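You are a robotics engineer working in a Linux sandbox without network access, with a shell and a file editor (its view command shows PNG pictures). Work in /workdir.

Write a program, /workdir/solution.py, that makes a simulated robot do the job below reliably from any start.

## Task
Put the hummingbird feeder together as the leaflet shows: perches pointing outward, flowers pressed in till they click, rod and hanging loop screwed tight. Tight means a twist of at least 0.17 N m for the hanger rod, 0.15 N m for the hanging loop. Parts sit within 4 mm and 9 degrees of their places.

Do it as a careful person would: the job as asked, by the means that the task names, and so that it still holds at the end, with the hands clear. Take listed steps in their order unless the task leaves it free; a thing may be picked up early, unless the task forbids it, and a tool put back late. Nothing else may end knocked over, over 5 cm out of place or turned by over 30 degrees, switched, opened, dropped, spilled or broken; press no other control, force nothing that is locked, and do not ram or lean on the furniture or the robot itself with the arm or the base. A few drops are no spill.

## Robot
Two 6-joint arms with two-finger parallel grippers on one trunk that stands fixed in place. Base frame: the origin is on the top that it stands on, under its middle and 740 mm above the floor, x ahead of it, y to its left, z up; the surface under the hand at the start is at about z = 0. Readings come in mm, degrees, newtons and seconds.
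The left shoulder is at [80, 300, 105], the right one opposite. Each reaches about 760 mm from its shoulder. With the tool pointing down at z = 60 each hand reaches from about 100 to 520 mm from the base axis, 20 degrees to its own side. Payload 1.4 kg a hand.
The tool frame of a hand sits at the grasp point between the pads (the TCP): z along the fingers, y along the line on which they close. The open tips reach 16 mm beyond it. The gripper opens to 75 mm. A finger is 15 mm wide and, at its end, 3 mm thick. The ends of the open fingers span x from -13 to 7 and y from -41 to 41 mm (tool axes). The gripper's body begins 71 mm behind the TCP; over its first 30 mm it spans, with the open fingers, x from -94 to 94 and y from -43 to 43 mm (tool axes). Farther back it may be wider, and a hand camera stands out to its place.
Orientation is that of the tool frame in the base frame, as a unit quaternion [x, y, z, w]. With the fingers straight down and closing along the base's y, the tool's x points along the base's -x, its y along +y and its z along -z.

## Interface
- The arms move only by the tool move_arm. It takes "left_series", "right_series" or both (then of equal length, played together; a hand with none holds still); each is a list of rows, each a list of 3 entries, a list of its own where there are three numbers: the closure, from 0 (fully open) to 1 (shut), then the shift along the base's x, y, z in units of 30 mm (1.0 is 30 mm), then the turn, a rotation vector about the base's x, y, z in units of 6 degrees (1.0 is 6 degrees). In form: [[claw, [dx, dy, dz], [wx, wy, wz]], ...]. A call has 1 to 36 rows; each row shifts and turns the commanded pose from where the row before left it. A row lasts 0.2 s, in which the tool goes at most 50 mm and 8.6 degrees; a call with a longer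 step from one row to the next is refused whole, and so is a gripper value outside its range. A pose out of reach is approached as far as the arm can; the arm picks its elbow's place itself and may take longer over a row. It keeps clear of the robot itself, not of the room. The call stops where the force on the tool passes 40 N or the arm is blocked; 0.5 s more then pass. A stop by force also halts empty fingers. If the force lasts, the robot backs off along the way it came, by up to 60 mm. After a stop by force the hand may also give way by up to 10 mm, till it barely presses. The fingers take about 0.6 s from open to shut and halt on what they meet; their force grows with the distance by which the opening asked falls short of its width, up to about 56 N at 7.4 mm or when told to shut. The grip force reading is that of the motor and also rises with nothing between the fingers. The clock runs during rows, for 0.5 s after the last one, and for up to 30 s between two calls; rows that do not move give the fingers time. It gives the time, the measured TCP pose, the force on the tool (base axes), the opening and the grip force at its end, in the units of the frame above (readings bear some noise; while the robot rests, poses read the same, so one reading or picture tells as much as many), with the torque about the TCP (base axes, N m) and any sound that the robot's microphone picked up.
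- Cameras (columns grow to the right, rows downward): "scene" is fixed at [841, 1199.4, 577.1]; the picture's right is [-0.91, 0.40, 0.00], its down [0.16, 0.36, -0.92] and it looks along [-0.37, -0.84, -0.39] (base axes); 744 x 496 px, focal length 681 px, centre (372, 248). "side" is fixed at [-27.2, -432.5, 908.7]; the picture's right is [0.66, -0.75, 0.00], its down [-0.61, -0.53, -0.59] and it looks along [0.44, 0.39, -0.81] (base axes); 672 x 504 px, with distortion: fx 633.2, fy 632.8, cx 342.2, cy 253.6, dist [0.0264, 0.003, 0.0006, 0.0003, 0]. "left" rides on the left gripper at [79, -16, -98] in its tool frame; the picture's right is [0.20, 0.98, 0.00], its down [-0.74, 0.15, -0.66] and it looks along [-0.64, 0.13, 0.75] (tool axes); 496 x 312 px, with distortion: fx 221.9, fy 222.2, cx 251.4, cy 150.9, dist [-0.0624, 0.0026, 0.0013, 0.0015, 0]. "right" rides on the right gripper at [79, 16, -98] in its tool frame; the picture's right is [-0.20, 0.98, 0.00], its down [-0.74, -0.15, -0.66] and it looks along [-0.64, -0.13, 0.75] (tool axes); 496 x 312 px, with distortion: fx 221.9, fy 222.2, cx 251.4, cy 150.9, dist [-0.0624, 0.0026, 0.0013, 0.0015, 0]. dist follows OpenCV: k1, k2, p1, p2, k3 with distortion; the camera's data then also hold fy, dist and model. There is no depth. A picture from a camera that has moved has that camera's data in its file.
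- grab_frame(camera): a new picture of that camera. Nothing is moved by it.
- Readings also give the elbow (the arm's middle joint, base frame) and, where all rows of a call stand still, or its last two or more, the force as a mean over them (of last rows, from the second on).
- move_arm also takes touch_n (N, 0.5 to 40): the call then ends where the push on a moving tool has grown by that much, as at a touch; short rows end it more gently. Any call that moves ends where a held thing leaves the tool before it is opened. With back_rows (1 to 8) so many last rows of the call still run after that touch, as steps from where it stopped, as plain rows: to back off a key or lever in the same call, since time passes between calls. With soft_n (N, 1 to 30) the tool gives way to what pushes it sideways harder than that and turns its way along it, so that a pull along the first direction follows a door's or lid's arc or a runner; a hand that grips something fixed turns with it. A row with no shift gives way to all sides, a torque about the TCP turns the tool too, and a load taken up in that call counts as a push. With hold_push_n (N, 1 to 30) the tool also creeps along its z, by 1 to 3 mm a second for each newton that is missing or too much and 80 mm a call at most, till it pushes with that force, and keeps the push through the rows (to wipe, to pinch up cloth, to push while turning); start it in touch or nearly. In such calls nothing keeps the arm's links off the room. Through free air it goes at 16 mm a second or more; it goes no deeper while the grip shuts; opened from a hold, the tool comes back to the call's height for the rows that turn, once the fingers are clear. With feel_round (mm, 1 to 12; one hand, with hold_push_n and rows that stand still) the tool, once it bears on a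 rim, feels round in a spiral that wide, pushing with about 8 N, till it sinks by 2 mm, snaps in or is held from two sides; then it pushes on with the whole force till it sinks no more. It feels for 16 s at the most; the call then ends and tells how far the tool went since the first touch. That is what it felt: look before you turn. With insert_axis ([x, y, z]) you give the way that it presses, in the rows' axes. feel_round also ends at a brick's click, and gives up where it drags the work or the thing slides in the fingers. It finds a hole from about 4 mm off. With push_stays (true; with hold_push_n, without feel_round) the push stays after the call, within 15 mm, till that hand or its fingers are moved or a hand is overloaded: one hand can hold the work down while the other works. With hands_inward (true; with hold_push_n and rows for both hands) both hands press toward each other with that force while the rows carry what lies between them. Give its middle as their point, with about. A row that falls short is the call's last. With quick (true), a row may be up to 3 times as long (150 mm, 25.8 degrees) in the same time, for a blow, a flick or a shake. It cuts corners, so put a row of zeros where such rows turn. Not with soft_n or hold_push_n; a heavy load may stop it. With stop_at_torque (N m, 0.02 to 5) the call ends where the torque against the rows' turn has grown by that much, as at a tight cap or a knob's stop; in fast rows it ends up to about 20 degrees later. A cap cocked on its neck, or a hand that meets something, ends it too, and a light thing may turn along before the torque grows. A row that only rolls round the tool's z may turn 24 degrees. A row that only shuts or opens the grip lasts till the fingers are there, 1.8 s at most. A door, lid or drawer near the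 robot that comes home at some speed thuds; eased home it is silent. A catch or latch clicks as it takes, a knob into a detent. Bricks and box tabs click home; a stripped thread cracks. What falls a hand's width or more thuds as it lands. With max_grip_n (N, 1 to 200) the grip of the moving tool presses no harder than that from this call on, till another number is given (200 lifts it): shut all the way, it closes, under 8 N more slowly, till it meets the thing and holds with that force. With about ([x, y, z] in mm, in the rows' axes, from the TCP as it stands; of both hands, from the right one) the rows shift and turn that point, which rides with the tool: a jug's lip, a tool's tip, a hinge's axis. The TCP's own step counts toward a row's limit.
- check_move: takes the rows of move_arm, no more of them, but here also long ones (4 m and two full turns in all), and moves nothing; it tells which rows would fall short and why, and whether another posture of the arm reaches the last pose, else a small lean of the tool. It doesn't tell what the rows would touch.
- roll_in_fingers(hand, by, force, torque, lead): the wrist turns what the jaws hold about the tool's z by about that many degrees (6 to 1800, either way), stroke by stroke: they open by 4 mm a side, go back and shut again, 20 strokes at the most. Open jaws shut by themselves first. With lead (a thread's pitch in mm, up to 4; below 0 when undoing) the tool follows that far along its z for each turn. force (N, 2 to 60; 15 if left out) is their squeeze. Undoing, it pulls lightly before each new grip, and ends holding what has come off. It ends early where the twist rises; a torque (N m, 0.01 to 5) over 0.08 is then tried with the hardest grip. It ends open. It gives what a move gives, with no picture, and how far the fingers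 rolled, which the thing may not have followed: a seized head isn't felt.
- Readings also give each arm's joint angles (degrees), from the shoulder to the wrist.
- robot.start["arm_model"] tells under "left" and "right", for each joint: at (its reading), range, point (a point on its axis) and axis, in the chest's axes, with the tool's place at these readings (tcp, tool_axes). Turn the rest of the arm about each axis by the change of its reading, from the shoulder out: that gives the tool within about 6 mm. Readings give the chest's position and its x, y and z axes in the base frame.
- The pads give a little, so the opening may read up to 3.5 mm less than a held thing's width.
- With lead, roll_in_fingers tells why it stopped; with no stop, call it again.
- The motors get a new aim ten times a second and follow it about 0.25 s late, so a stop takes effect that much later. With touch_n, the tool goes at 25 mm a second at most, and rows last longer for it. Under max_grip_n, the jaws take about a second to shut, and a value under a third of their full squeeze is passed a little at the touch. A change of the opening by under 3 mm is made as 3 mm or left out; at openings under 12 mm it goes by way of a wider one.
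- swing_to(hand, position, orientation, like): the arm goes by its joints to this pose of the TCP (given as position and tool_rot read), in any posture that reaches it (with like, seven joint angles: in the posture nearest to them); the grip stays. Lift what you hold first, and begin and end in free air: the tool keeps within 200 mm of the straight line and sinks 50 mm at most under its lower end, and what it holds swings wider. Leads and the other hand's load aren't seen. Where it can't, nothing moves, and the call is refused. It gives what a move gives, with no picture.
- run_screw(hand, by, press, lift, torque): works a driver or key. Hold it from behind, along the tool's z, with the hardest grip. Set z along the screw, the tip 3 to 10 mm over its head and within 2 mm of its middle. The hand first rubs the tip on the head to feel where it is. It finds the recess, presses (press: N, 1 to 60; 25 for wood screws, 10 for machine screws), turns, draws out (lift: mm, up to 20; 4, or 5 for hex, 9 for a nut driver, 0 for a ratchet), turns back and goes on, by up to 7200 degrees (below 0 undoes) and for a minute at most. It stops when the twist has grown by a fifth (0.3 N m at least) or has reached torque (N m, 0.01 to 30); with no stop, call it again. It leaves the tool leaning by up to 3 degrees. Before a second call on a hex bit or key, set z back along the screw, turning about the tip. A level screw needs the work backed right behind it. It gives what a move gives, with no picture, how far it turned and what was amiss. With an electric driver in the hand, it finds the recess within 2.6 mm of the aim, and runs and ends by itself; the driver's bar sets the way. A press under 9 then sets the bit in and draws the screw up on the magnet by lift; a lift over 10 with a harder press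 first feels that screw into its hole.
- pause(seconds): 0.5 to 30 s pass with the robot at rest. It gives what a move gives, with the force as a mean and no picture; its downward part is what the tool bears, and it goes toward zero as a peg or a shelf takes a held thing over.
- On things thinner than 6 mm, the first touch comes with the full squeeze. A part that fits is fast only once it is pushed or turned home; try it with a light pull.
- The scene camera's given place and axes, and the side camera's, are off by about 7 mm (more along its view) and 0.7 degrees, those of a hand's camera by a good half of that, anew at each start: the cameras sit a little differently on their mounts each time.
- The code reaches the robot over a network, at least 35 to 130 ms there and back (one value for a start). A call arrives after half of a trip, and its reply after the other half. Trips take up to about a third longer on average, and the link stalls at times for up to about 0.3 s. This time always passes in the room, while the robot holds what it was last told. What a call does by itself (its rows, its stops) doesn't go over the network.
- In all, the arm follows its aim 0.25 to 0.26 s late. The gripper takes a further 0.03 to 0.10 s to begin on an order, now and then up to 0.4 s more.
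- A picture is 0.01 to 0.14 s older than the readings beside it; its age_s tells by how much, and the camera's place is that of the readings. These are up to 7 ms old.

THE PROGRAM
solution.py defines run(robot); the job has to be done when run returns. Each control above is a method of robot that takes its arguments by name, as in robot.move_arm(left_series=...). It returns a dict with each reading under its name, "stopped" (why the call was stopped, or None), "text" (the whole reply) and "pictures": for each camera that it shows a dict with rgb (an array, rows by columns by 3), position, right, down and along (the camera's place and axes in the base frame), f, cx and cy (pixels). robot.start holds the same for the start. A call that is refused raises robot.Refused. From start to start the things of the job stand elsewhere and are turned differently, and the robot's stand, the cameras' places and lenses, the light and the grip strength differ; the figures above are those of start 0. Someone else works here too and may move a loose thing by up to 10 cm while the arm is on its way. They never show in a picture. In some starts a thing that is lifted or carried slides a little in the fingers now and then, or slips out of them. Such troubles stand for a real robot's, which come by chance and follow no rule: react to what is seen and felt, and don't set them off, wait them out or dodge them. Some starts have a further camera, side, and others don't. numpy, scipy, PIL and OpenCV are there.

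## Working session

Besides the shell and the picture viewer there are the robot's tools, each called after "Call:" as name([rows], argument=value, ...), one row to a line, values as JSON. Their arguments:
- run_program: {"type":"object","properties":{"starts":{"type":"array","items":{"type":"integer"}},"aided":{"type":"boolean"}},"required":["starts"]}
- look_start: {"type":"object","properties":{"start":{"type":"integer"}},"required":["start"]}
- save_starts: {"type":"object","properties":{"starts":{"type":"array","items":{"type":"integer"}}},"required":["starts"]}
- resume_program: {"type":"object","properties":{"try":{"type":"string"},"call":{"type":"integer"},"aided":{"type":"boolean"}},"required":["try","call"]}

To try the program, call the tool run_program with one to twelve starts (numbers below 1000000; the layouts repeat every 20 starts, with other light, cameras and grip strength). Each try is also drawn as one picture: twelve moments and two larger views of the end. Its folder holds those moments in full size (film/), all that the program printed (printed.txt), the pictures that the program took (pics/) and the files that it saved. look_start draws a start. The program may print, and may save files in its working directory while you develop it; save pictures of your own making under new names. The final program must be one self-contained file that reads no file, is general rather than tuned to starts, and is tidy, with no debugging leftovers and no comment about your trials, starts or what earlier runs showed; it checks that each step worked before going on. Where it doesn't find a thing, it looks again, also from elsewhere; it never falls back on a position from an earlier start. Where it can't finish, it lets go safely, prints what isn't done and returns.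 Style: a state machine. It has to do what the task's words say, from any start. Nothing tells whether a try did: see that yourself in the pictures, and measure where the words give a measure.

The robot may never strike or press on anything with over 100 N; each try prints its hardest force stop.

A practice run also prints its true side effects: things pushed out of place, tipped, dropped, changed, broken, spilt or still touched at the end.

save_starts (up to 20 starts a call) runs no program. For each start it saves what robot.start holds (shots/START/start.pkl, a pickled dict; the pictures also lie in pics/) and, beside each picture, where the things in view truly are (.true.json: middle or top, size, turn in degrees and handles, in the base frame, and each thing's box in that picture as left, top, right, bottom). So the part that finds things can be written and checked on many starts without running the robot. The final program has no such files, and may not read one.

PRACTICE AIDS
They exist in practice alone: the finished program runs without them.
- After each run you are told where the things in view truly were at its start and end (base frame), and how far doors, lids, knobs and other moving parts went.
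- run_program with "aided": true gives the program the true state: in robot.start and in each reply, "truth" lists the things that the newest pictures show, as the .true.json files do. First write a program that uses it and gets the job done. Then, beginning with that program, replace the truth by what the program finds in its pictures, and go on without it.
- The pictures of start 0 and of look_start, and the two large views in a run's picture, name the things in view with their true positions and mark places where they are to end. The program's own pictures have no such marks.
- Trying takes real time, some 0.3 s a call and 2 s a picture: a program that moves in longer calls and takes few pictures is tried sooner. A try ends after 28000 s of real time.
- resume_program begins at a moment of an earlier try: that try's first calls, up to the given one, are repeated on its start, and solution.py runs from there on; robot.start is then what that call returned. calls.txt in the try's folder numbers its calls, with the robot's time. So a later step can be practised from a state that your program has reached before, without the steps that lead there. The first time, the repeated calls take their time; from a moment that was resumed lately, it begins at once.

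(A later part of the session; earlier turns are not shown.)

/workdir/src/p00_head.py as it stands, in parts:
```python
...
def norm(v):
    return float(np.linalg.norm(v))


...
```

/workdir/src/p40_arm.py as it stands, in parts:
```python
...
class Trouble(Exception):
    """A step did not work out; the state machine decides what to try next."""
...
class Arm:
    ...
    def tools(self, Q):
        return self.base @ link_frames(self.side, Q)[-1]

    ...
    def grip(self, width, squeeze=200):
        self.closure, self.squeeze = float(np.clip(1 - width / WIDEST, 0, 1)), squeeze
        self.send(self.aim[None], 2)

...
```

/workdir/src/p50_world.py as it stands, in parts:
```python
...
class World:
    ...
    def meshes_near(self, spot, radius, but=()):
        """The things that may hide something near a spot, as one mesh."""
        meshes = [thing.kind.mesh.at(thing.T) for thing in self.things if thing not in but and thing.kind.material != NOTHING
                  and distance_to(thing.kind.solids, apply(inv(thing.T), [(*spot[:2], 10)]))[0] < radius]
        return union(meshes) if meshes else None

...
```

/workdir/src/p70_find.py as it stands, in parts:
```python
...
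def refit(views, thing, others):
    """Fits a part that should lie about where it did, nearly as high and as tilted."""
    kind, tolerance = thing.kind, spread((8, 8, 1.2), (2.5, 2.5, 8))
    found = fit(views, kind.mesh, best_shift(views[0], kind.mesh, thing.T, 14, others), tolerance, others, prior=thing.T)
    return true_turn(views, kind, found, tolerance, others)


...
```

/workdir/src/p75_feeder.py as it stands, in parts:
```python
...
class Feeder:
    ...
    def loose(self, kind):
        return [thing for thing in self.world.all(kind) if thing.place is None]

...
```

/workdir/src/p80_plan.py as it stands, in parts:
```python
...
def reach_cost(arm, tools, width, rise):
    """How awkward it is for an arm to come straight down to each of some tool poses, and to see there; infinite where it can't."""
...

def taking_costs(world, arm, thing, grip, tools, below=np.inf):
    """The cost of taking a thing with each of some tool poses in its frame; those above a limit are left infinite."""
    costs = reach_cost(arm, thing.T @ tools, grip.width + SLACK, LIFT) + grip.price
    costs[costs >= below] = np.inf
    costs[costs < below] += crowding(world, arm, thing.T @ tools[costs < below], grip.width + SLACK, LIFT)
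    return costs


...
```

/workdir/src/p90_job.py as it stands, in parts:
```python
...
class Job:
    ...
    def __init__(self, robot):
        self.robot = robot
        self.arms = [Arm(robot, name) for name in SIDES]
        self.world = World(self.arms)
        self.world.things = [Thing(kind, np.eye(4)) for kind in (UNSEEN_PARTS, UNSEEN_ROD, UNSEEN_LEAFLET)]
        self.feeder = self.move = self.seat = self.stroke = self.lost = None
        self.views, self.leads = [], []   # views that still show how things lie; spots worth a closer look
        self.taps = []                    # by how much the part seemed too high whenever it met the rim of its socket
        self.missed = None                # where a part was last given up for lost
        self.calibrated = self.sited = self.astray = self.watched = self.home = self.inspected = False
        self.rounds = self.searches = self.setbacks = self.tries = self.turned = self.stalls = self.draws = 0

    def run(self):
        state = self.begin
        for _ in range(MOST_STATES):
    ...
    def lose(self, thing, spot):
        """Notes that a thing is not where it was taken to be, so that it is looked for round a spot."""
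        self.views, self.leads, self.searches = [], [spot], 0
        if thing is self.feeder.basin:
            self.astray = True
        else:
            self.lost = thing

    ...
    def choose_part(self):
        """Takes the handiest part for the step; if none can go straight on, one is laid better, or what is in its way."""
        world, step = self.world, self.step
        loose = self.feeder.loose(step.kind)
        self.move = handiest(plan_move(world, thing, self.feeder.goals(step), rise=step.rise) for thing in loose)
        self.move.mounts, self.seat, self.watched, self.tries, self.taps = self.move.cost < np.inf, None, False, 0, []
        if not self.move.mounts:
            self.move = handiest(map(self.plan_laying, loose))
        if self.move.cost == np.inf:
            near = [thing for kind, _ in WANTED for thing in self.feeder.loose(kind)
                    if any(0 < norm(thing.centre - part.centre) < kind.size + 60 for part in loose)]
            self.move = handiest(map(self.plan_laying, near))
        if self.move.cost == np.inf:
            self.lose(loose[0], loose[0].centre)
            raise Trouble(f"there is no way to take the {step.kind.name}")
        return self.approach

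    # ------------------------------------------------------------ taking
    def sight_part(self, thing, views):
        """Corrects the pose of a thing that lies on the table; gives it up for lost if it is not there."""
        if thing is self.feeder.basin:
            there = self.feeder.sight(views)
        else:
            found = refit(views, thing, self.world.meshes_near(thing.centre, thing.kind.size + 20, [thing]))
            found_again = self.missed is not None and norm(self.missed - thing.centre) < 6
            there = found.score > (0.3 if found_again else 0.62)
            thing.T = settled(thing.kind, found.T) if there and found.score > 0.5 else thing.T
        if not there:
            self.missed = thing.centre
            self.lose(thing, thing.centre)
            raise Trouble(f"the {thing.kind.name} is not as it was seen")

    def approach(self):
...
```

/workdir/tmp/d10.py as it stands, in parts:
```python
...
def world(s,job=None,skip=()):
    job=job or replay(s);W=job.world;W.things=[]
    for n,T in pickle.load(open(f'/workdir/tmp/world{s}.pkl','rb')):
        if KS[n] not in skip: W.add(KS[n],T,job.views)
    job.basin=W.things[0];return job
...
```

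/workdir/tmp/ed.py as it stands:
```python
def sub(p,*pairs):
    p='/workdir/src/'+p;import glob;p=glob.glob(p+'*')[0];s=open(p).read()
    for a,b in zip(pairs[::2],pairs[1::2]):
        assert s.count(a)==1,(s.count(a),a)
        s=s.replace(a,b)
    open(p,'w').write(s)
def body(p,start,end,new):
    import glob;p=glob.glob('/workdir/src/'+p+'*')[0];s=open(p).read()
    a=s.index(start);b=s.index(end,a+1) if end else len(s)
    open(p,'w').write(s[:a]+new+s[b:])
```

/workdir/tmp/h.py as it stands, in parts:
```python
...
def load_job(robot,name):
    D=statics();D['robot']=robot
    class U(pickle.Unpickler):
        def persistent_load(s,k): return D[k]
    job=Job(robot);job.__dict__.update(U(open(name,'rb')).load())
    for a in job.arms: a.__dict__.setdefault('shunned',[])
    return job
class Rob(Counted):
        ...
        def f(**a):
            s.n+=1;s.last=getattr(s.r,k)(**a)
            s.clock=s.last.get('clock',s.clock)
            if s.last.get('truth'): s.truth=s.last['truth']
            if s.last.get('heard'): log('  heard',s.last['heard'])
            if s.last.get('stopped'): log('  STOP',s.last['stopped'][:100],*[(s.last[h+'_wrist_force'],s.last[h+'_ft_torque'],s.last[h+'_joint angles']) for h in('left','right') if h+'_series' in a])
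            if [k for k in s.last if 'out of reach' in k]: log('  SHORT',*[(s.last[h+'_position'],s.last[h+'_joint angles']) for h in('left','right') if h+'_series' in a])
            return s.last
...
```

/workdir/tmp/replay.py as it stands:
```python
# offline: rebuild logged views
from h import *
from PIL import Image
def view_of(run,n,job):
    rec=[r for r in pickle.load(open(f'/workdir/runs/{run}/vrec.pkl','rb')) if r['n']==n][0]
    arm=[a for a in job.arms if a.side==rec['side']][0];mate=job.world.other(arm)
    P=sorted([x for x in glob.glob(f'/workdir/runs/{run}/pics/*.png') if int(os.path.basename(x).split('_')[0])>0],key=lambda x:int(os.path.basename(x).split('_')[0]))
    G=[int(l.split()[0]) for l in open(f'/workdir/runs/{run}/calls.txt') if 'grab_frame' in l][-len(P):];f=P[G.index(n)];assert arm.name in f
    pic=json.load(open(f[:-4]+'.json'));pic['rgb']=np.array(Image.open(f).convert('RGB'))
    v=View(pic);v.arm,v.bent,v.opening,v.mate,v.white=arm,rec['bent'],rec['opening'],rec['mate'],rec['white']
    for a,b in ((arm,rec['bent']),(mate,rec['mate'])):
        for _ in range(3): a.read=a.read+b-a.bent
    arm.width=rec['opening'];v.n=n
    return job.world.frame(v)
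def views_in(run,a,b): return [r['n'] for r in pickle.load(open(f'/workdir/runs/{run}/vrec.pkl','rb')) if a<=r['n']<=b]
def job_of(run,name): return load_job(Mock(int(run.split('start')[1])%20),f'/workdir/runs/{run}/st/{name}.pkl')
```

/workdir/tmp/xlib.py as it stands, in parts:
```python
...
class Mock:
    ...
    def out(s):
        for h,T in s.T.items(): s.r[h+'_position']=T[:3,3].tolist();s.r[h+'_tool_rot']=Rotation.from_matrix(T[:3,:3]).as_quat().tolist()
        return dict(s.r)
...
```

View /workdir/tmp/o.png

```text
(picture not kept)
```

```bash
cd /workdir; cat src/p20_view.py
```

```text
# ---------------------------------------------------------------- pictures
class View:
    """A picture, the pose T of its camera, and what stands in front of the things looked for."""

    def __init__(self, picture, T=None, blockers=None):
        self.rgb = np.asarray(picture["rgb"]).astype(np.float32)
        self.height, self.width = self.rgb.shape[:2]
        self.focal = np.array([picture["f"], picture.get("fy", picture["f"])], float)
        self.centre = np.array([picture["cx"], picture["cy"]], float) - 0.5
        self.dist = np.asarray(picture.get("dist", np.zeros(5)), float)
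        self.T = stated_pose(picture) if T is None else T
        self.blockers = blockers
        self.white = None
        self.clear = np.ones((self.height, self.width), np.float32)   # 0 where the robot is in the way
        self.known = np.zeros_like(self.clear)                        # 1 where a thing that has been found shows
        self._maps = {}

    def pixels(self, P):
        """Pixels of points that are given in the camera's frame."""
        x, y = (P[:, :2] / np.maximum(P[:, 2:], 1.0)).T
        k1, k2, p1, p2, k3 = self.dist
        r2 = np.minimum(x * x + y * y, 3.0)
        k = 1 + r2 * (k1 + r2 * (k2 + r2 * k3))
        return np.c_[x * k + 2 * p1 * x * y + p2 * (r2 + 2 * x * x),
                     y * k + 2 * p2 * x * y + p1 * (r2 + 2 * y * y)] * self.focal + self.centre

    def project(self, points):
        return self.pixels(apply(inv(self.T), np.atleast_2d(points)))

    def rays(self, pixels):
        """Directions in the camera's frame, with a depth of one."""
        pixels = np.atleast_2d(pixels)
        rays = np.c_[(pixels - self.centre) / self.focal, np.ones(len(pixels))]
        for _ in range(8):
            rays[:, :2] += (pixels - self.pixels(rays)) / self.focal
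        return rays

    def on_level(self, pixels, z):
        """Where the rays through pixels meet the level plane at height z."""
        d = self.rays(pixels) @ self.T[:3, :3].T
        return self.T[:3, 3] + d * ((z - self.T[2, 3]) / np.minimum(d[:, 2], -1e-3))[:, None]

    def inside(self, pixels, border=0):
        return ((pixels >= border) & (pixels <= np.array([self.width, self.height]) - 1 - border)).all(-1)

    def silhouette(self, mesh):
        """The pixels that a mesh covers."""
        P = apply(inv(self.T), mesh.V)
        mask = np.zeros((self.height, self.width), np.uint8)
        facing = (mesh.N * (mesh.V[mesh.F[:, 0]] - self.T[:3, 3])).sum(1) < 0
        for corners in np.round(self.pixels(P) * 16).astype(np.int32)[mesh.F[facing & (P[mesh.F, 2] > 10).all(1)]]:
            cv2.fillConvexPoly(mask, corners, 1, cv2.LINE_8, 4)
        return mask

    def hide(self, balls):
        """Marks what the gripper and some balls cover as not seen."""
        mask = cv2.dilate(self.silhouette(self.blockers.at(self.T)), np.ones((11, 11), np.uint8))
        P = apply(inv(self.T), balls[:, :3])
        for centre, depth, radius in zip(self.pixels(P), P[:, 2], balls[:, 3]):
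            if depth > 1.5 * radius:
                cv2.circle(mask, centre.astype(int).tolist(), int(1.2 * radius * self.focal[0] / depth + 4), 1, -1)
        self.clear = 1 - mask.astype(np.float32)

    def explain(self, mesh, bears=False):
        """Marks the pixels that a mesh accounts for; if it may bear other things, only those of its own colour."""
        silhouette, brush, material = self.silhouette(mesh), np.ones((5, 5), np.uint8), mesh.material[0]
        mask = cv2.dilate(silhouette, brush).astype(np.float32)
        if material == WOOD:
            mask *= self.chance(WOOD)
        elif bears:
            mask -= cv2.erode(silhouette, brush) * (1 - self.chance(material))
        self.known = np.maximum(self.known, mask)

    def news(self, material):
        return self.chance(material) * (1 - self.known)

    def worth(self, point):
        """How good a look this view has of a point; 0 if it doesn't see it."""
        P = apply(inv(self.T), point)
        pixel = self.pixels(P[None])
        if P[2] < 0.55 * norm(P) or not self.inside(pixel, 4)[0]:
            return 0.0
        around = pixel + np.array([[0, 0], [1, 0], [-1, 0], [0, 1], [0, -1]]) * 14 * self.focal / P[2]
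        return float((sample(self.clear, around[None])[0] * self.inside(around)).mean() ** 2 * 200 / max(norm(P), 120))

    def log_tones(self):
        r, g, b = cv2.split(np.log(cv2.GaussianBlur(self.rgb, (0, 0), 0.6) + 8))
        return np.dstack([(r + g + b) / 3, r - g, g - b])

    def own_white(self):
        """The tones of the table, going by this picture alone."""
        tones = self.log_tones()[::4, ::4].reshape(-1, 3)
        plain = (np.abs(tones[:, 1]) < 0.22) & (np.abs(tones[:, 2]) < 0.3) & (tones[:, 0] > np.percentile(tones[:, 0], 80) - 0.7)
        return np.median(tones[plain] if plain.sum() > 50 else tones, 0)

    def balance(self, white):
        self.white, self._maps = white, {}

    def tones(self):
        """Log lightness, redness and yellowness of each pixel, measured from the table's."""
        if "tones" not in self._maps:
            self._maps["tones"] = cv2.split(self.log_tones() - (self.own_white() if self.white is None else self.white).astype(np.float32))
        return self._maps["tones"]

    def chance(self, material):
        """How much each pixel looks like a material, from 0 to 1."""
        if material not in self._maps:
            self._maps[material] = colour_chance(material, *self.tones()).astype(np.float32)
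        return self._maps[material]


def stated_pose(picture):
    u, _, v = np.linalg.svd(np.stack([picture["right"], picture["down"], picture["along"]], 1))
    return pose(u @ v, picture["position"])


def colour_chance(material, light, red, yellow):
    if material == GREEN:
        return sigmoid((-red - 0.22) / 0.05)
    if material == RED:
        return sigmoid((red - 0.45) / 0.08) * sigmoid((0.3 * red - yellow) / 0.06)
    if material == YELLOW:
        return sigmoid((yellow - 0.42) / 0.08) * sigmoid((0.08 + 0.16 * yellow - red) / 0.04)
    if material == BRASS:
        return sigmoid((yellow + 0.5 * red - 0.42) / 0.08) * sigmoid((0.8 * yellow - red) / 0.06)
    if material == ORANGE:
        return sigmoid((red - 0.26) / 0.05) * sigmoid((red - 0.45 * yellow) / 0.05)
    if material == COPPER:   # paler where it shines
        reddish = sigmoid((red + 0.2 * np.clip(light + 0.7, 0, 0.7) - 0.26) / 0.04)
        return reddish * sigmoid((red - 0.45 * yellow) / 0.04) * sigmoid((yellow - 0.2 * red) / 0.04)
    if material == FINGER:
        return sigmoid((-light - 0.6) / 0.12) * sigmoid((0.3 - np.hypot(red + 0.08, yellow + 0.1)) / 0.05)
    if material == BLACK:   # bluer than the shadows on the table
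        return colour_chance(FINGER, light - 0.05, red, yellow) * (0.2 + 0.8 * sigmoid((-yellow - 0.05 * light - 0.06) / 0.015))
    if material == WOOD:
        return sigmoid((yellow - 0.08) / 0.025) * sigmoid((0.45 - yellow) / 0.05) * sigmoid((0.25 - np.abs(red)) / 0.04)
    if material == PAPER:
        return sigmoid((light - 0.12) / 0.1) * sigmoid((0.06 - yellow) / 0.025)
    return np.full_like(light, 0.5)


def sample(image, pixels):
    pixels = pixels.astype(np.float32)
    return cv2.remap(image, pixels[..., 0], pixels[..., 1], cv2.INTER_LINEAR, borderMode=cv2.BORDER_REPLICATE)


# ---------------------------------------------------------------- fitting models to edges
class Outline:
    """Points on the edges of a posed mesh that a view can see, with what lies on either side."""

    def __init__(self, view, mesh, T, others=None, most=260):
        C = inv(view.T) @ T
        V = apply(C, mesh.V)
        E, f1, f2, sharp, convex = mesh.edges()
        facing = ((mesh.N @ C[:3, :3].T) * V[mesh.F[:, 0]]).sum(1) < 0
        a, b = V[E[:, 0]], V[E[:, 1]]
        shown = np.where(facing[f1] == facing[f2], sharp & facing[f1], convex)
        shown = np.flatnonzero(shown & (np.minimum(a[:, 2], b[:, 2]) > 15))
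        pa, pb = view.pixels(a[shown]), view.pixels(b[shown])
        length = np.linalg.norm(pb - pa, axis=1) * (view.inside(pa, -40) | view.inside(pb, -40))
        ends = np.cumsum(length)
        total = ends[-1] if len(ends) else 0.0
        self.spacing = max(1.5, total / most)
        along = np.arange(self.spacing / 2, total, self.spacing)
        k = np.searchsorted(ends, along)
        t = (1 - (ends[k] - along) / length[k])[:, None]
        self.edge, self.t = E[shown[k]], t
        P = a[shown[k]] * (1 - t) + b[shown[k]] * t
        self.pixel = view.pixels(P)
        tangent = unit(view.pixels(P + 0.3 * unit(b[shown[k]] - a[shown[k]])) - self.pixel)
        self.normal = np.c_[tangent[:, 1], -tangent[:, 0]]
        self.point = apply(inv(C), P)
        self.inner = self.outer = np.zeros(len(P), int)
        self.all = len(P)
        if not len(P):
            return
        F, material, N = mesh.F, mesh.material, mesh.N @ C[:3, :3].T
        for extra in (None if others is None else others.at(inv(view.T)), view.blockers):
            if extra is not None:
                F, V = np.vstack([F, extra.F + len(V)]), np.vstack([V, extra.V])
                material, N = np.concatenate([material, extra.material]), np.vstack([N, extra.N])
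        ray = P / P[:, 2:]
        aside = np.c_[1.3 * self.normal / view.focal, np.zeros(len(P))]
        face, depth = (v.reshape(3, -1) for v in cast(V, F, np.vstack([ray, ray - aside, ray + aside])))
        flip = depth[2] < depth[1]
        self.normal[flip] *= -1
        near, far = np.where(flip, face[2], face[1]), np.where(flip, face[1], face[2])
        material = np.append(material, NOTHING)
        self.inner, self.outer = material[near], material[far]
        step = np.abs(depth[1] - depth[2]) > 0.03 * P[:, 2]
        distinct = (self.inner != self.outer) | step | ((N[near] * N[far]).sum(1) < 0.85)
        own = ((near >= 0) & (near < len(mesh.F))) | ((far >= 0) & (far < len(mesh.F)) & (self.inner != FINGER))
        self.keep((depth[0] > P[:, 2] - 0.8) & (near >= 0) & own & distinct & view.inside(self.pixel, 2))

    def keep(self, which):
        for name in ("edge", "t", "pixel", "normal", "point", "inner", "outer"):
            setattr(self, name, getattr(self, name)[which])

    def border(self):
        """Which points part two materials that differ in colour."""
        alike = np.isin(self.inner, (BLACK, FINGER)) & np.isin(self.outer, (BLACK, FINGER))
        return (self.inner != self.outer) & ~alike


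def edge_candidates(view, outline, reach):
    """Offsets along each normal at which the picture has an edge, and how well each one suits."""
    steps = np.arange(-reach - 3, reach + 3.01, 0.5)
    line = outline.pixel[:, None] + steps[None, :, None] * outline.normal[:, None]
    beside = outline.normal[:, None, ::-1] * [1, -1]
    colour = (sample(view.rgb, line - beside) + sample(view.rgb, line) + sample(view.rgb, line + beside)) / 3
    shiny = (outline.inner == BRASS) & outline.border()
    grey = colour[shiny].mean(2, keepdims=True)
    colour[shiny] = (colour[shiny] + 8) / (grey + 8) * (0.35 * grey + 0.65 * grey.mean(1, keepdims=True))
    tint = 200 * np.clip(sample(view.tones()[2], line), -0.12, 0.04) * (outline.inner == BLACK)[:, None]
    both = np.dstack([colour, tint])
    slope = np.linalg.norm(both[:, 8:-4] + both[:, 7:-5] - both[:, 5:-7] - both[:, 4:-8], axis=2) / 2
    lightness = np.minimum(colour[:, 9:-3].mean(2), colour[:, 3:-9].mean(2))
    before, middle, after = slope[:, :-2], slope[:, 1:-1], slope[:, 2:]
    peak = (middle > before) & (middle >= after)
    offset = steps[7:-7] + 0.25 * np.clip((after - before) / (2 * middle - before - after + 1e-6), -1, 1)
    strength = (middle / (5 + 0.12 * lightness[:, 1:-1])) ** 2
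    suits = np.zeros_like(middle)
    border = outline.border()
    for inner, outer in set(zip(outline.inner, outline.outer)):
        rows = (outline.inner == inner) & (outline.outer == outer)
        mine = sample(view.chance(outer if inner == HOLE else inner), line[rows])
        low, high = (mine[:, 2:-12] + mine[:, 4:-10]) / 2, (mine[:, 12:-2] + mine[:, 10:-4]) / 2
        if inner == HOLE:
            suits[rows] = 0.8 * high
        elif outer == HOLE:
            suits[rows] = 0.8 * low
        elif border[rows][0]:
            suits[rows] = low * (1 - high) + 0.08 * low + 0.01
        else:
            suits[rows] = 0.4 * low * high
    return offset, peak * suits * strength / (1 + strength) * view.inside(line[:, 7:-7], 1)


def pixel_jacobian(view, T, outline, pivot):
    """Offsets of the outline's points along their normals, and their change with a small motion."""
    world = apply(T, outline.point)
    P = apply(inv(view.T), world)
    n = outline.normal * view.focal
    along = np.c_[n, -(n * P[:, :2]).sum(1) / P[:, 2]] / P[:, 2:] @ view.T[:3, :3].T
    offset = ((view.pixels(P) - outline.pixel) * outline.normal).sum(1)
    return offset, np.c_[along, np.cross(world - pivot, along)]


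def match(candidates, offset, blur):
    """Each point's distance to the edge that it most likely belongs to, and its weight."""
    where, suits = candidates
    miss = where - offset[:, None]
    weight = suits * np.exp(-0.5 * (miss / blur) ** 2)
    sharp = weight ** 2
    return (sharp * miss).sum(1) / (sharp.sum(1) + 1e-12), weight.sum(1) / (weight.sum(1) + 0.15)


def spread(shift_mm, turn_deg, axes=None):
    """The information matrix of a pose that is known to these tolerances along the given axes."""
    info = np.diag(1 / np.r_[np.broadcast_to(shift_mm, 3), np.broadcast_to(turn_deg, 3) * DEG] ** 2)
    frame = np.kron(np.eye(2), np.eye(3) if axes is None else axes)
    return frame @ info @ frame.T


def difference(T, prior, centre):
    return np.r_[apply(T, centre) - apply(prior, centre), rotvec(T[:3, :3] @ prior[:3, :3].T)]


class Fit:
    """A fitted pose T, with how well the pictures bear out the model's border (score, a share) and inner edges (detail)."""

    def __init__(self, T, score=0.0, detail=0.0, seen=0.0, info=None):
        self.T, self.score, self.detail, self.seen, self.info = T, score, detail, seen, info


def fit(views, mesh, T, info, others=None, reach=8, prior=None, centre=None, most=260):
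    """Moves a mesh from pose T until its edges lie on those of the pictures, which may look a little swollen or shrunk."""
    prior = T if prior is None else prior
    centre = (mesh.V.min(0) + mesh.V.max(0)) / 2 if centre is None else centre
    swell = 0.0
    for span in [r for r in (16, 8, 4) if r <= reach] + [2.5]:
        outlines = [(v, o) for v in views for o in [Outline(v, mesh, T, others, most)] if len(o.point)]
        if not outlines:
            return Fit(T)
        found = [edge_candidates(v, o, span) for v, o in outlines]
        for blur in np.geomspace(span * 0.55, max(span * 0.22, 0.6), 5):
            pivot = apply(T, centre)
            H, g = np.pad(info, (0, 1)), np.r_[-info @ difference(T, prior, centre), -swell / 0.25 ** 2]
            H[6, 6] = 1 / 0.25 ** 2
            good, count = np.zeros(2), 0.0
            for (view, outline), candidates in zip(outlines, found):
                offset, J = pixel_jacobian(view, T, outline, pivot)
                border = outline.border()
                J = np.c_[J, outline.outer == NOTHING]
                miss, weight = match(candidates, offset + swell * J[:, 6], blur)
                inner = outline.outer == outline.inner
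                inner |= np.isin(outline.inner, (HOLE, ORANGE)) | np.isin(outline.outer, (HOLE, ORANGE))
                good += outline.spacing * np.array([(weight[border] > 0.5).sum(), (weight[inner] - 0.2).sum()])
                count += outline.spacing * border.sum()
                weight = weight * min(outline.spacing / 4, 1) / (0.7 * blur) ** 2
                H += J.T @ (J * weight[:, None])
                g += J.T @ (weight * miss)
            step = np.linalg.solve(H, g)
            T, swell = moved(turned(T, rotation(step[3:6]), pivot), step[:3]), swell + step[6]
    return Fit(T, *good / max(count, 1), count, H[:6, :6] - np.outer(H[6, :6], H[6, :6]) / H[6, 6])


def best_shift(view, mesh, T, reach, others=None):
    """Slides a mesh across the picture to where its colours agree best with it."""
    outline = Outline(view, mesh, T, others, 200)
    outline.keep(outline.border() & (outline.inner != HOLE))
    if len(outline.point) < 8:
        return T
    stride = max(1.5, reach / 14)
    steps = np.arange(-reach, reach + 0.1, stride)
    shifts = np.stack(np.meshgrid(steps, steps), -1).reshape(-1, 1, 2)
    score = -0.08 * len(outline.point) * (shifts[:, 0] ** 2).sum(1) / reach ** 2
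    for material in set(outline.inner):
        rows = outline.inner == material
        at, across = outline.pixel[rows] + shifts, max(1.8, 0.8 * stride) * outline.normal[rows]
        score += (sample(view.chance(material), at - across) - sample(view.chance(material), at + across)).sum(1)
    middle = outline.pixel.mean(0)
    before, after = view.rays([middle, middle + shifts[score.argmax(), 0]]) @ view.T[:3, :3].T
    return turned(T, align(before, after), view.T[:3, 3])
```

```bash
cd /workdir; sed -n 75,230p src/p50_world.py; cat src/p75_feeder.py
```

```text
TRUNK = [drum(62, 0, 70), drum(44, 0, 900)]
FEET = [solid for T in (shift(60, 300), shift(60, -300)) for solid in (drum(62, 0, 150, T), block(-38, 38, -102, 102, 0, 22, T))]
STAND = TRUNK + FEET


class World:
    def __init__(self, arms):
        self.arms, self.things = arms, []

    def all(self, kind):
        return [thing for thing in self.things if thing.kind is kind]

    def add(self, kind, T, views):
        self.things.append(Thing(kind, T))
        for view in views:
            view.explain(kind.mesh.at(T))
        return self.things[-1]

    def meshes_near(self, spot, radius, but=()):
        """The things that may hide something near a spot, as one mesh."""
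        meshes = [thing.kind.mesh.at(thing.T) for thing in self.things if thing not in but and thing.kind.material != NOTHING
                  and distance_to(thing.kind.solids, apply(inv(thing.T), [(*spot[:2], 10)]))[0] < radius]
        return union(meshes) if meshes else None

    def drop(self, kind):
        self.things = [thing for thing in self.things if thing.kind is not kind]

    def explain(self, views, bearers=()):
        """Marks in some views what the things found so far account for; other parts may lie on those of some kinds."""
        for view, thing in itertools.product(views, self.things):
            if thing.kind.material != NOTHING:
                view.explain(thing.kind.mesh.at(thing.T), thing.kind in bearers)

    def room(self, points, but=()):
        """The distance from points to the nearest thing or part of the robot's stand."""
        flat = points.reshape(-1, 3)
        distances = [distance_to(thing.kind.solids, apply(inv(thing.T), flat)) for thing in self.things if thing not in but]
        return np.min(distances + [distance_to(STAND, flat)], 0).reshape(points.shape[:-1])

    def other(self, arm):
        return next(a for a in self.arms if a is not arm)

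    def look(self, arm):
        """A view through an arm's camera."""
        view = arm.picture()
        view.mate, view.white = self.other(arm).bent, arm.white
        return self.frame(view)

    def frame(self, view):
        """Works out where a view was taken from and what of the robot is in its way."""
        arm, mate = view.arm, self.other(view.arm)
        view.T = arm.tools(view.bent + arm.offsets)[0] @ arm.mount
        view.blockers = gripper_mesh(view.opening).at(inv(arm.mount))
        own = arm.body(view.bent + arm.offsets, np.zeros((0, 4)))[0, :sum(map(len, LINK_BALLS[:2]))]
        view.hide(np.vstack([own, mate.body(view.mate + mate.offsets, hand_balls(mate.side, WIDEST))[0]]))
        return view

    def clearance(self, arm, Q, tool_balls, skip=(), other=True, far=45.0):
        """For each posture, the least distance from the arm to the table, the things and the rest of the robot."""
        balls = arm.body(Q, tool_balls)
        centres, radii = balls[..., :3], balls[..., 3] + 0.4 * np.clip(balls[..., 3] - 4, 0, 10)
        room = np.minimum(centres[..., 2] - radii, far)
        carried = [a.load for a in self.arms]
        for thing in self.things:
            if thing not in skip and thing not in carried:
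                close = ((centres - thing.centre) ** 2).sum(-1) < (thing.kind.size + radii + far) ** 2
                room[close] = np.minimum(room[close], distance_to(thing.kind.solids, apply(inv(thing.T), centres[close])) - radii[close])
        upper, links = len(LINK_BALLS[0]), sum(map(len, LINK_BALLS[:2]))
        close = centres[..., 0] < 125 + radii + far
        room[close] = np.minimum(room[close], distance_to(TRUNK, centres[close]) - radii[close])
        close[:, :links] = False
        room[close] = np.minimum(room[close], distance_to(FEET, centres[close]) - radii[close] - 4 * (radii[close] > 8))
        big = links + np.flatnonzero(radii[0, links:] > 8)
        room = np.minimum(room.min(1), ball_gaps(balls[:, big], balls[:, :upper]))
        if other:
            mate = self.other(arm)
            theirs = mate.body(mate.q, mate.balls())
            room = np.minimum(room, ball_gaps(coarse(balls), coarse(theirs)) - 15)
        return room

    def way(self, arm, goal, tool_balls):
        """Corner postures of a way to a goal posture, as high and wide of things as is handy."""
        start = arm.q
        ends = self.clearance(arm, np.array([start, goal]), tool_balls)
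        least = min(arm.room(start), arm.room(goal), 0) - 1.5

        def strain(a, b, wish):
            """The cost of a leg; infinite if it comes too near anything."""
            Q = np.linspace(a, b, int(np.abs((b - a) * LEVERS).sum() / 16) + 2)
            away = np.abs((Q[:, None] - [start, goal]) * LEVERS).sum(-1)
            need = np.minimum((np.minimum(ends, wish) - 1.5 + 0.005 * (wish - 5) * away).min(1), wish)
            room = self.clearance(arm, Q, tool_balls)
            return np.inf if (room < need).any() or arm.room(Q).min() < least else 16 * (1 + 5 * (1 - room / 45)).sum()

        def cost(corners, wish):
            total = 60 * len(corners)
            for a, b in zip([start] + corners, corners):
                total += strain(a, b, wish) if total < np.inf else 0
            return total

        def lifted(q, share):
            return q + share * (RAISED - q) * (0, 1, 1, 0.5, 0, 0)

        def astray(q):
            return np.clip(lifted(q, random.uniform()) + random.normal(0, 0.3, 6) * random.uniform(), LOWEST + 0.1, HIGHEST - 0.1)

        plain = [[goal], [lifted((start + goal) / 2, 0.4), goal]] + [[lifted(start, s), lifted(goal, s), goal] for s in (0.2, 0.45, 1)]
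        random = np.random.default_rng(0)
        for wish in (16, 10, 5):
            for batch in range(5):
                ways = [[astray(start), astray(goal), goal] for _ in range(10)] if batch else plain
                costs = [cost(corners, wish) for corners in ways]
                if min(costs) < np.inf:
                    return ways[int(np.argmin(costs))]
        arm.shunned.append(goal)
        raise Trouble(f"no free way for the {arm.name} arm")

    def way_out(self, arm, width, far):
        """The cost and the postures of the clearest straight way out of a tight spot: up or, for an empty hand, back."""
        T, ways = arm.pose, []
        for back in (0,) if arm.load else (0, 0.5, 1):
            direction = unit((1 - back) * UP - back * T[:3, 2])
            path = arm.reach(np.array([moved(T, step * direction) for step in np.linspace(0, far, 11)]))
            path = np.vstack([arm.q, path[1:][np.minimum.accumulate(arm.room(path[1:])) > -2]])
            room = self.clearance(arm, path, arm.balls(width), other=False, far=12)
            ways.append((np.exp(-room / 1.5).sum() + 0.3 * back + 0.5 * (11 - len(path)), path))
        return min(ways, key=lambda way: way[0])

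    def go(self, arm, goal):
        """Takes an arm to a tool pose or a posture through free air."""
        arm.travel(self.way(arm, goal if goal.ndim == 1 else arm.reach(goal), arm.balls()))

    def park(self, arm):
        q = RAISED + (arm.side * 40 * DEG, 0, 0, 0, 0, 0)
        if np.abs(arm.q - q).max() > 8 * DEG:
            self.go(arm, q)


RAISED = np.array([0, -22, 62, 75, 0, 0]) * DEG
LEVERS = np.array([450, 450, 400, 260, 180, 130.0])


def coarse(balls):
    """Fewer balls for the same body: the small ones are thinned out and swollen."""
    small = np.flatnonzero(balls[0, :, 3] <= 8)
    return np.concatenate([np.delete(balls, small, 1), balls[:, small[::5]] + (0, 0, 0, 5)], 1)


def ball_gaps(A, B):
    """The least gap between two sets of balls, for each of a stack of postures."""
    squares = (A[..., :3] ** 2).sum(-1)[..., None] + (B[..., :3] ** 2).sum(-1)[:, None] - 2 * A[..., :3] @ B[..., :3].transpose(0, 2, 1)
    return (np.sqrt(np.maximum(squares, 0)) - A[..., 3:] - B[:, None, :, 3]).min((1, 2))


# ---------------------------------------------------------------- the feeder as the leaflet shows it
class Thread:
    """How a screwed part is turned: how high and deep the pads hold it, how wide it is there, and how the hand may lean.

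    It goes down by travel mm, which takes the hand more than turns turns. Once home it is drawn up by draw degrees
    at a time, while the hand presses the feeder down (N)."""

    def __init__(self, height, depth, width, opening, squeeze, leans, travel, turns, draw, press):
        self.height, self.depth, self.width, self.opening, self.squeeze, self.leans = height, depth, width, opening, squeeze, leans
        self.travel, self.turns, self.draw, self.press = travel, turns, draw, press


ROD_THREAD = Thread(height=66.5, depth=9, width=24.2, opening=40, squeeze=40, leans=(17, 22, 30, 40),
                    travel=6.0, turns=5.2, draw=32, press=10)
LOOP_THREAD = Thread(height=196, depth=3, width=5.1, opening=46, squeeze=10, leans=(17, 22, 30, 40, 50, -20, -30, -40, -50),
                     travel=3.2, turns=1.7, draw=68, press=14)


class Step:
    """A kind of part, its seats on what carries it, and the turn (degrees) after which it fits there again.

    It meets its socket touch mm above the seat, and could bump into something for lead mm above that."""

    def __init__(self, kind, carrier, seats, turn, touch, lead=0.0, thread=None):
        self.kind, self.carrier, self.seats, self.touch, self.lead, self.thread = kind, carrier, seats, touch, lead, thread
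        self.turns = spins(2, np.arange(0, 360, turn) * DEG)
        self.rise = touch + lead + 18


STEPS = [Step(PERCH, BASIN, [T @ shift(SOCKET_R, 0, 9) for T in QUARTERS], 360, 16.9),
         Step(COVER, BASIN, [shift(z=RIM_Z)], 90, 17.5, 15.7),
         Step(FLOWER, COVER, [T @ shift(PORT_R, 0, -4.7) for T in QUARTERS], 15, 10.6),
         Step(ROD, BASIN, [shift(z=59.7)], 15, 8.3, thread=ROD_THREAD),
         Step(MOAT, BASIN, [shift(z=128.8)], 15, 32.0),
         Step(LOOP, BASIN, [shift(z=152.6)], 15, 8.2, thread=LOOP_THREAD)]


class Feeder:
    """The basin and the parts that are on it so far."""

    def __init__(self, world, basin):
        self.world, self.basin = world, basin
        basin.place = np.eye(4)

    @property
    def T(self):
        return self.basin.T

    def parts(self, kind=None):
        return [thing for thing in self.world.things if thing.place is not None and kind in (None, thing.kind)]

    def loose(self, kind):
        return [thing for thing in self.world.all(kind) if thing.place is None]

    def mesh(self, but=()):
        return union([thing.kind.mesh.at(thing.place) for thing in self.parts() if thing not in but])

    def move_to(self, T):
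        for thing in self.parts():
            thing.T = T @ thing.place

    def attach(self, thing, place):
        thing.place, thing.T = place, self.T @ place

    def free_seats(self, step):
        """The seats of a step that are still empty, in the frame of what carries them."""
        carrier = self.parts(step.carrier)[0]
        return [seat for seat in step.seats if all(gap(carrier.place @ seat, thing.place)[0] > 20 for thing in self.parts(step.kind))]

    def seats(self, step):
        """All poses in which a part may go on in a step, in the frame of what carries it."""
        return np.vstack([seat @ step.turns for seat in self.free_seats(step)])

    def goals(self, step):
        return self.parts(step.carrier)[0].T @ self.seats(step)

    def slack(self, step):
        """The parts of a step that are on, but have yet to be clicked in or screwed tight."""
        return [thing for thing in self.parts(step.kind) if (step.thread or step.kind is FLOWER) and not thing.tight]

    def steps_left(self):
        return [step for step in STEPS if len(self.parts(step.kind)) < len(step.seats) or self.slack(step)]

    def sight(self, views, others=None, doubt=4.0):
        """Corrects the feeder's pose by some views; tells whether they bear it out."""
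        mesh, prior = self.mesh(), levelled(self.T)
        info = spread((doubt, doubt, 1), (0.5, 0.5, doubt / 2))
        found = fit(views, mesh, self.T, info, others, prior=prior, centre=BASIN.centre, most=400)
        if found.score < 0.6 and found.seen > 60:
            again = fit(views, mesh, best_shift(views[0], mesh, self.T, 24, others), info / 9, others, 16, prior, BASIN.centre, 400)
            found = again if again.score > found.score + 0.1 else found
        if found.score > 0.45:
            self.move_to(found.T)
        return found.score > 0.45 or found.seen < 60

    def sight_cover(self, views, others):
        """The cover has a little play on its post, which shifts the flowers' holes."""
        cover = self.parts(COVER)[0]
        riders = [cover] + self.parts(FLOWER)
        mesh = union([thing.kind.mesh.at(inv(cover.T) @ thing.T) for thing in riders])
        found = fit(views, mesh, cover.T, spread((0.5, 0.5, 0.1), (0.05, 0.05, 2)), self.mesh(riders).at(self.T) + others, 4, most=500)
        turn = pose(rz(heading((inv(cover.T) @ found.T)[:3, 0])))
        for thing in riders:
            self.attach(thing, turn @ thing.place)
```

```bash
cd /workdir/tmp; python - <<'E'
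from ed import *
sub('p50',"""        self.arms, self.things = arms, []
""","""        self.arms, self.things = arms, []
        self.failed = []   # tool poses at which a part could not be taken
""")
sub('p80',"""def taking_costs(world, arm, thing, grip, tools, below=np.inf):
    \"\"\"The cost of taking a thing with each of some tool poses in its frame; those above a limit are left infinite.\"\"\"
    costs = reach_cost(arm, thing.T @ tools, grip.width + SLACK, LIFT) + grip.price
""","""def repeat_costs(world, tools):
    \"\"\"A surcharge on tool poses like one that has failed; after two such failures they are ruled out.\"\"\"
    count = np.zeros(len(tools))
    for T in world.failed:
        count += (np.linalg.norm(tools[:, :3, 3] - T[:3, 3], axis=1) < 15) & ((tools[:, :3, :3] * T[:3, :3]).sum((1, 2)) > 1 + 2 * np.cos(25 * DEG))
    return np.where(count > 1, np.inf, 4 * count)


def taking_costs(world, arm, thing, grip, tools, below=np.inf):
    \"\"\"The cost of taking a thing with each of some tool poses in its frame; those above a limit are left infinite.\"\"\"
    costs = reach_cost(arm, thing.T @ tools, grip.width + SLACK, LIFT) + grip.price + repeat_costs(world, thing.T @ tools)
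""")
sub('p90',"""            self.lose(loose[0], loose[0].centre)
            raise Trouble(f"there is no way""","""            world.failed = []
            self.lose(loose[0], loose[0].centre)
            raise Trouble(f"there is no way""",
"self.world.meshes_near(thing.centre, thing.kind.size + 20, [thing]))","self.world.meshes_near(thing.centre, 120, [thing]))",
"""        if not there:
            self.missed = thing.centre
            self.lose(thing, thing.centre)
            raise Trouble(f"the {thing.kind.name} is not as it was seen")
""","""        if not there:
            self.missed = thing.centre
            self.give_up_taking(f"the {thing.kind.name} is not as it was seen")
""",
"""            self.lose(thing, thing.centre)
            raise Trouble(f"the fingers did not close on the {thing.kind.name} as they should")
""","""            self.give_up_taking(f"the fingers did not close on the {thing.kind.name} as they should")
""",
"""    def sight_part(self, thing, views):""","""    def give_up_taking(self, why):
        thing = self.move.thing
        self.world.failed.append(thing.T @ self.move.tool)
        self.lose(thing, thing.centre)
        raise Trouble(why)

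    def sight_part(self, thing, views):""",
"""        self.setbacks = self.tries = self.turned = self.stalls = self.draws = 0
        return self.decide
""","""        self.setbacks = self.tries = self.turned = self.stalls = self.draws = 0
        self.world.failed = []
        return self.decide
""")
E
sed -i "s/    for a in job.arms: a.__dict__.setdefault('shunned',\[\])/    job.world.__dict__.setdefault('failed',[])\n&/" h.py
cat > s33.py <<'E'
from replay import *
run='057_start20'
for st_,ns in (('422_grasp',(425,422)),('444_approach',(447,)),('466_grasp',(469,466)),('490_grasp',(493,490)),('517_grasp',(520,517))):
    job=job_of(run,st_);V=[view_of(run,n,job) for n in ns];th=job.move.thing
    for r in (th.kind.size+20,120):
        t=time.time();f=refit(V,th,job.world.meshes_near(th.centre,r,[th]));print(st_,round(r),'%.2f %d'%(f.score,f.seen),(f.T-th.T)[:3,3].round(1),'%.1fs'%(time.time()-t))
E
python s33.py
```

```text
422_grasp 40 0.39 426 [-0.1 -0.5 -0.5] 0.0s
422_grasp 120 0.39 426 [-0.1 -0.5 -0.5] 0.0s
444_approach 40 0.38 232 [ 0.5  1.5 -0.1] 0.0s
444_approach 120 0.72 113 [0.8 0.5 0.2] 0.0s
466_grasp 40 0.29 495 [-1.7  2.5 -2.7] 0.0s
466_grasp 120 0.64 234 [-2.3  3.9 -3.5] 0.0s
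490_grasp 40 0.12 439 [-5.1 -7.3  0.6] 0.0s
490_grasp 120 0.18 204 [-2.2 -9.3  0.9] 0.0s
517_grasp 40 0.47 315 [ 0.9 -0.5 -1.1] 0.0s
517_grasp 120 0.47 315 [ 0.9 -0.5 -1.1] 0.0s
```

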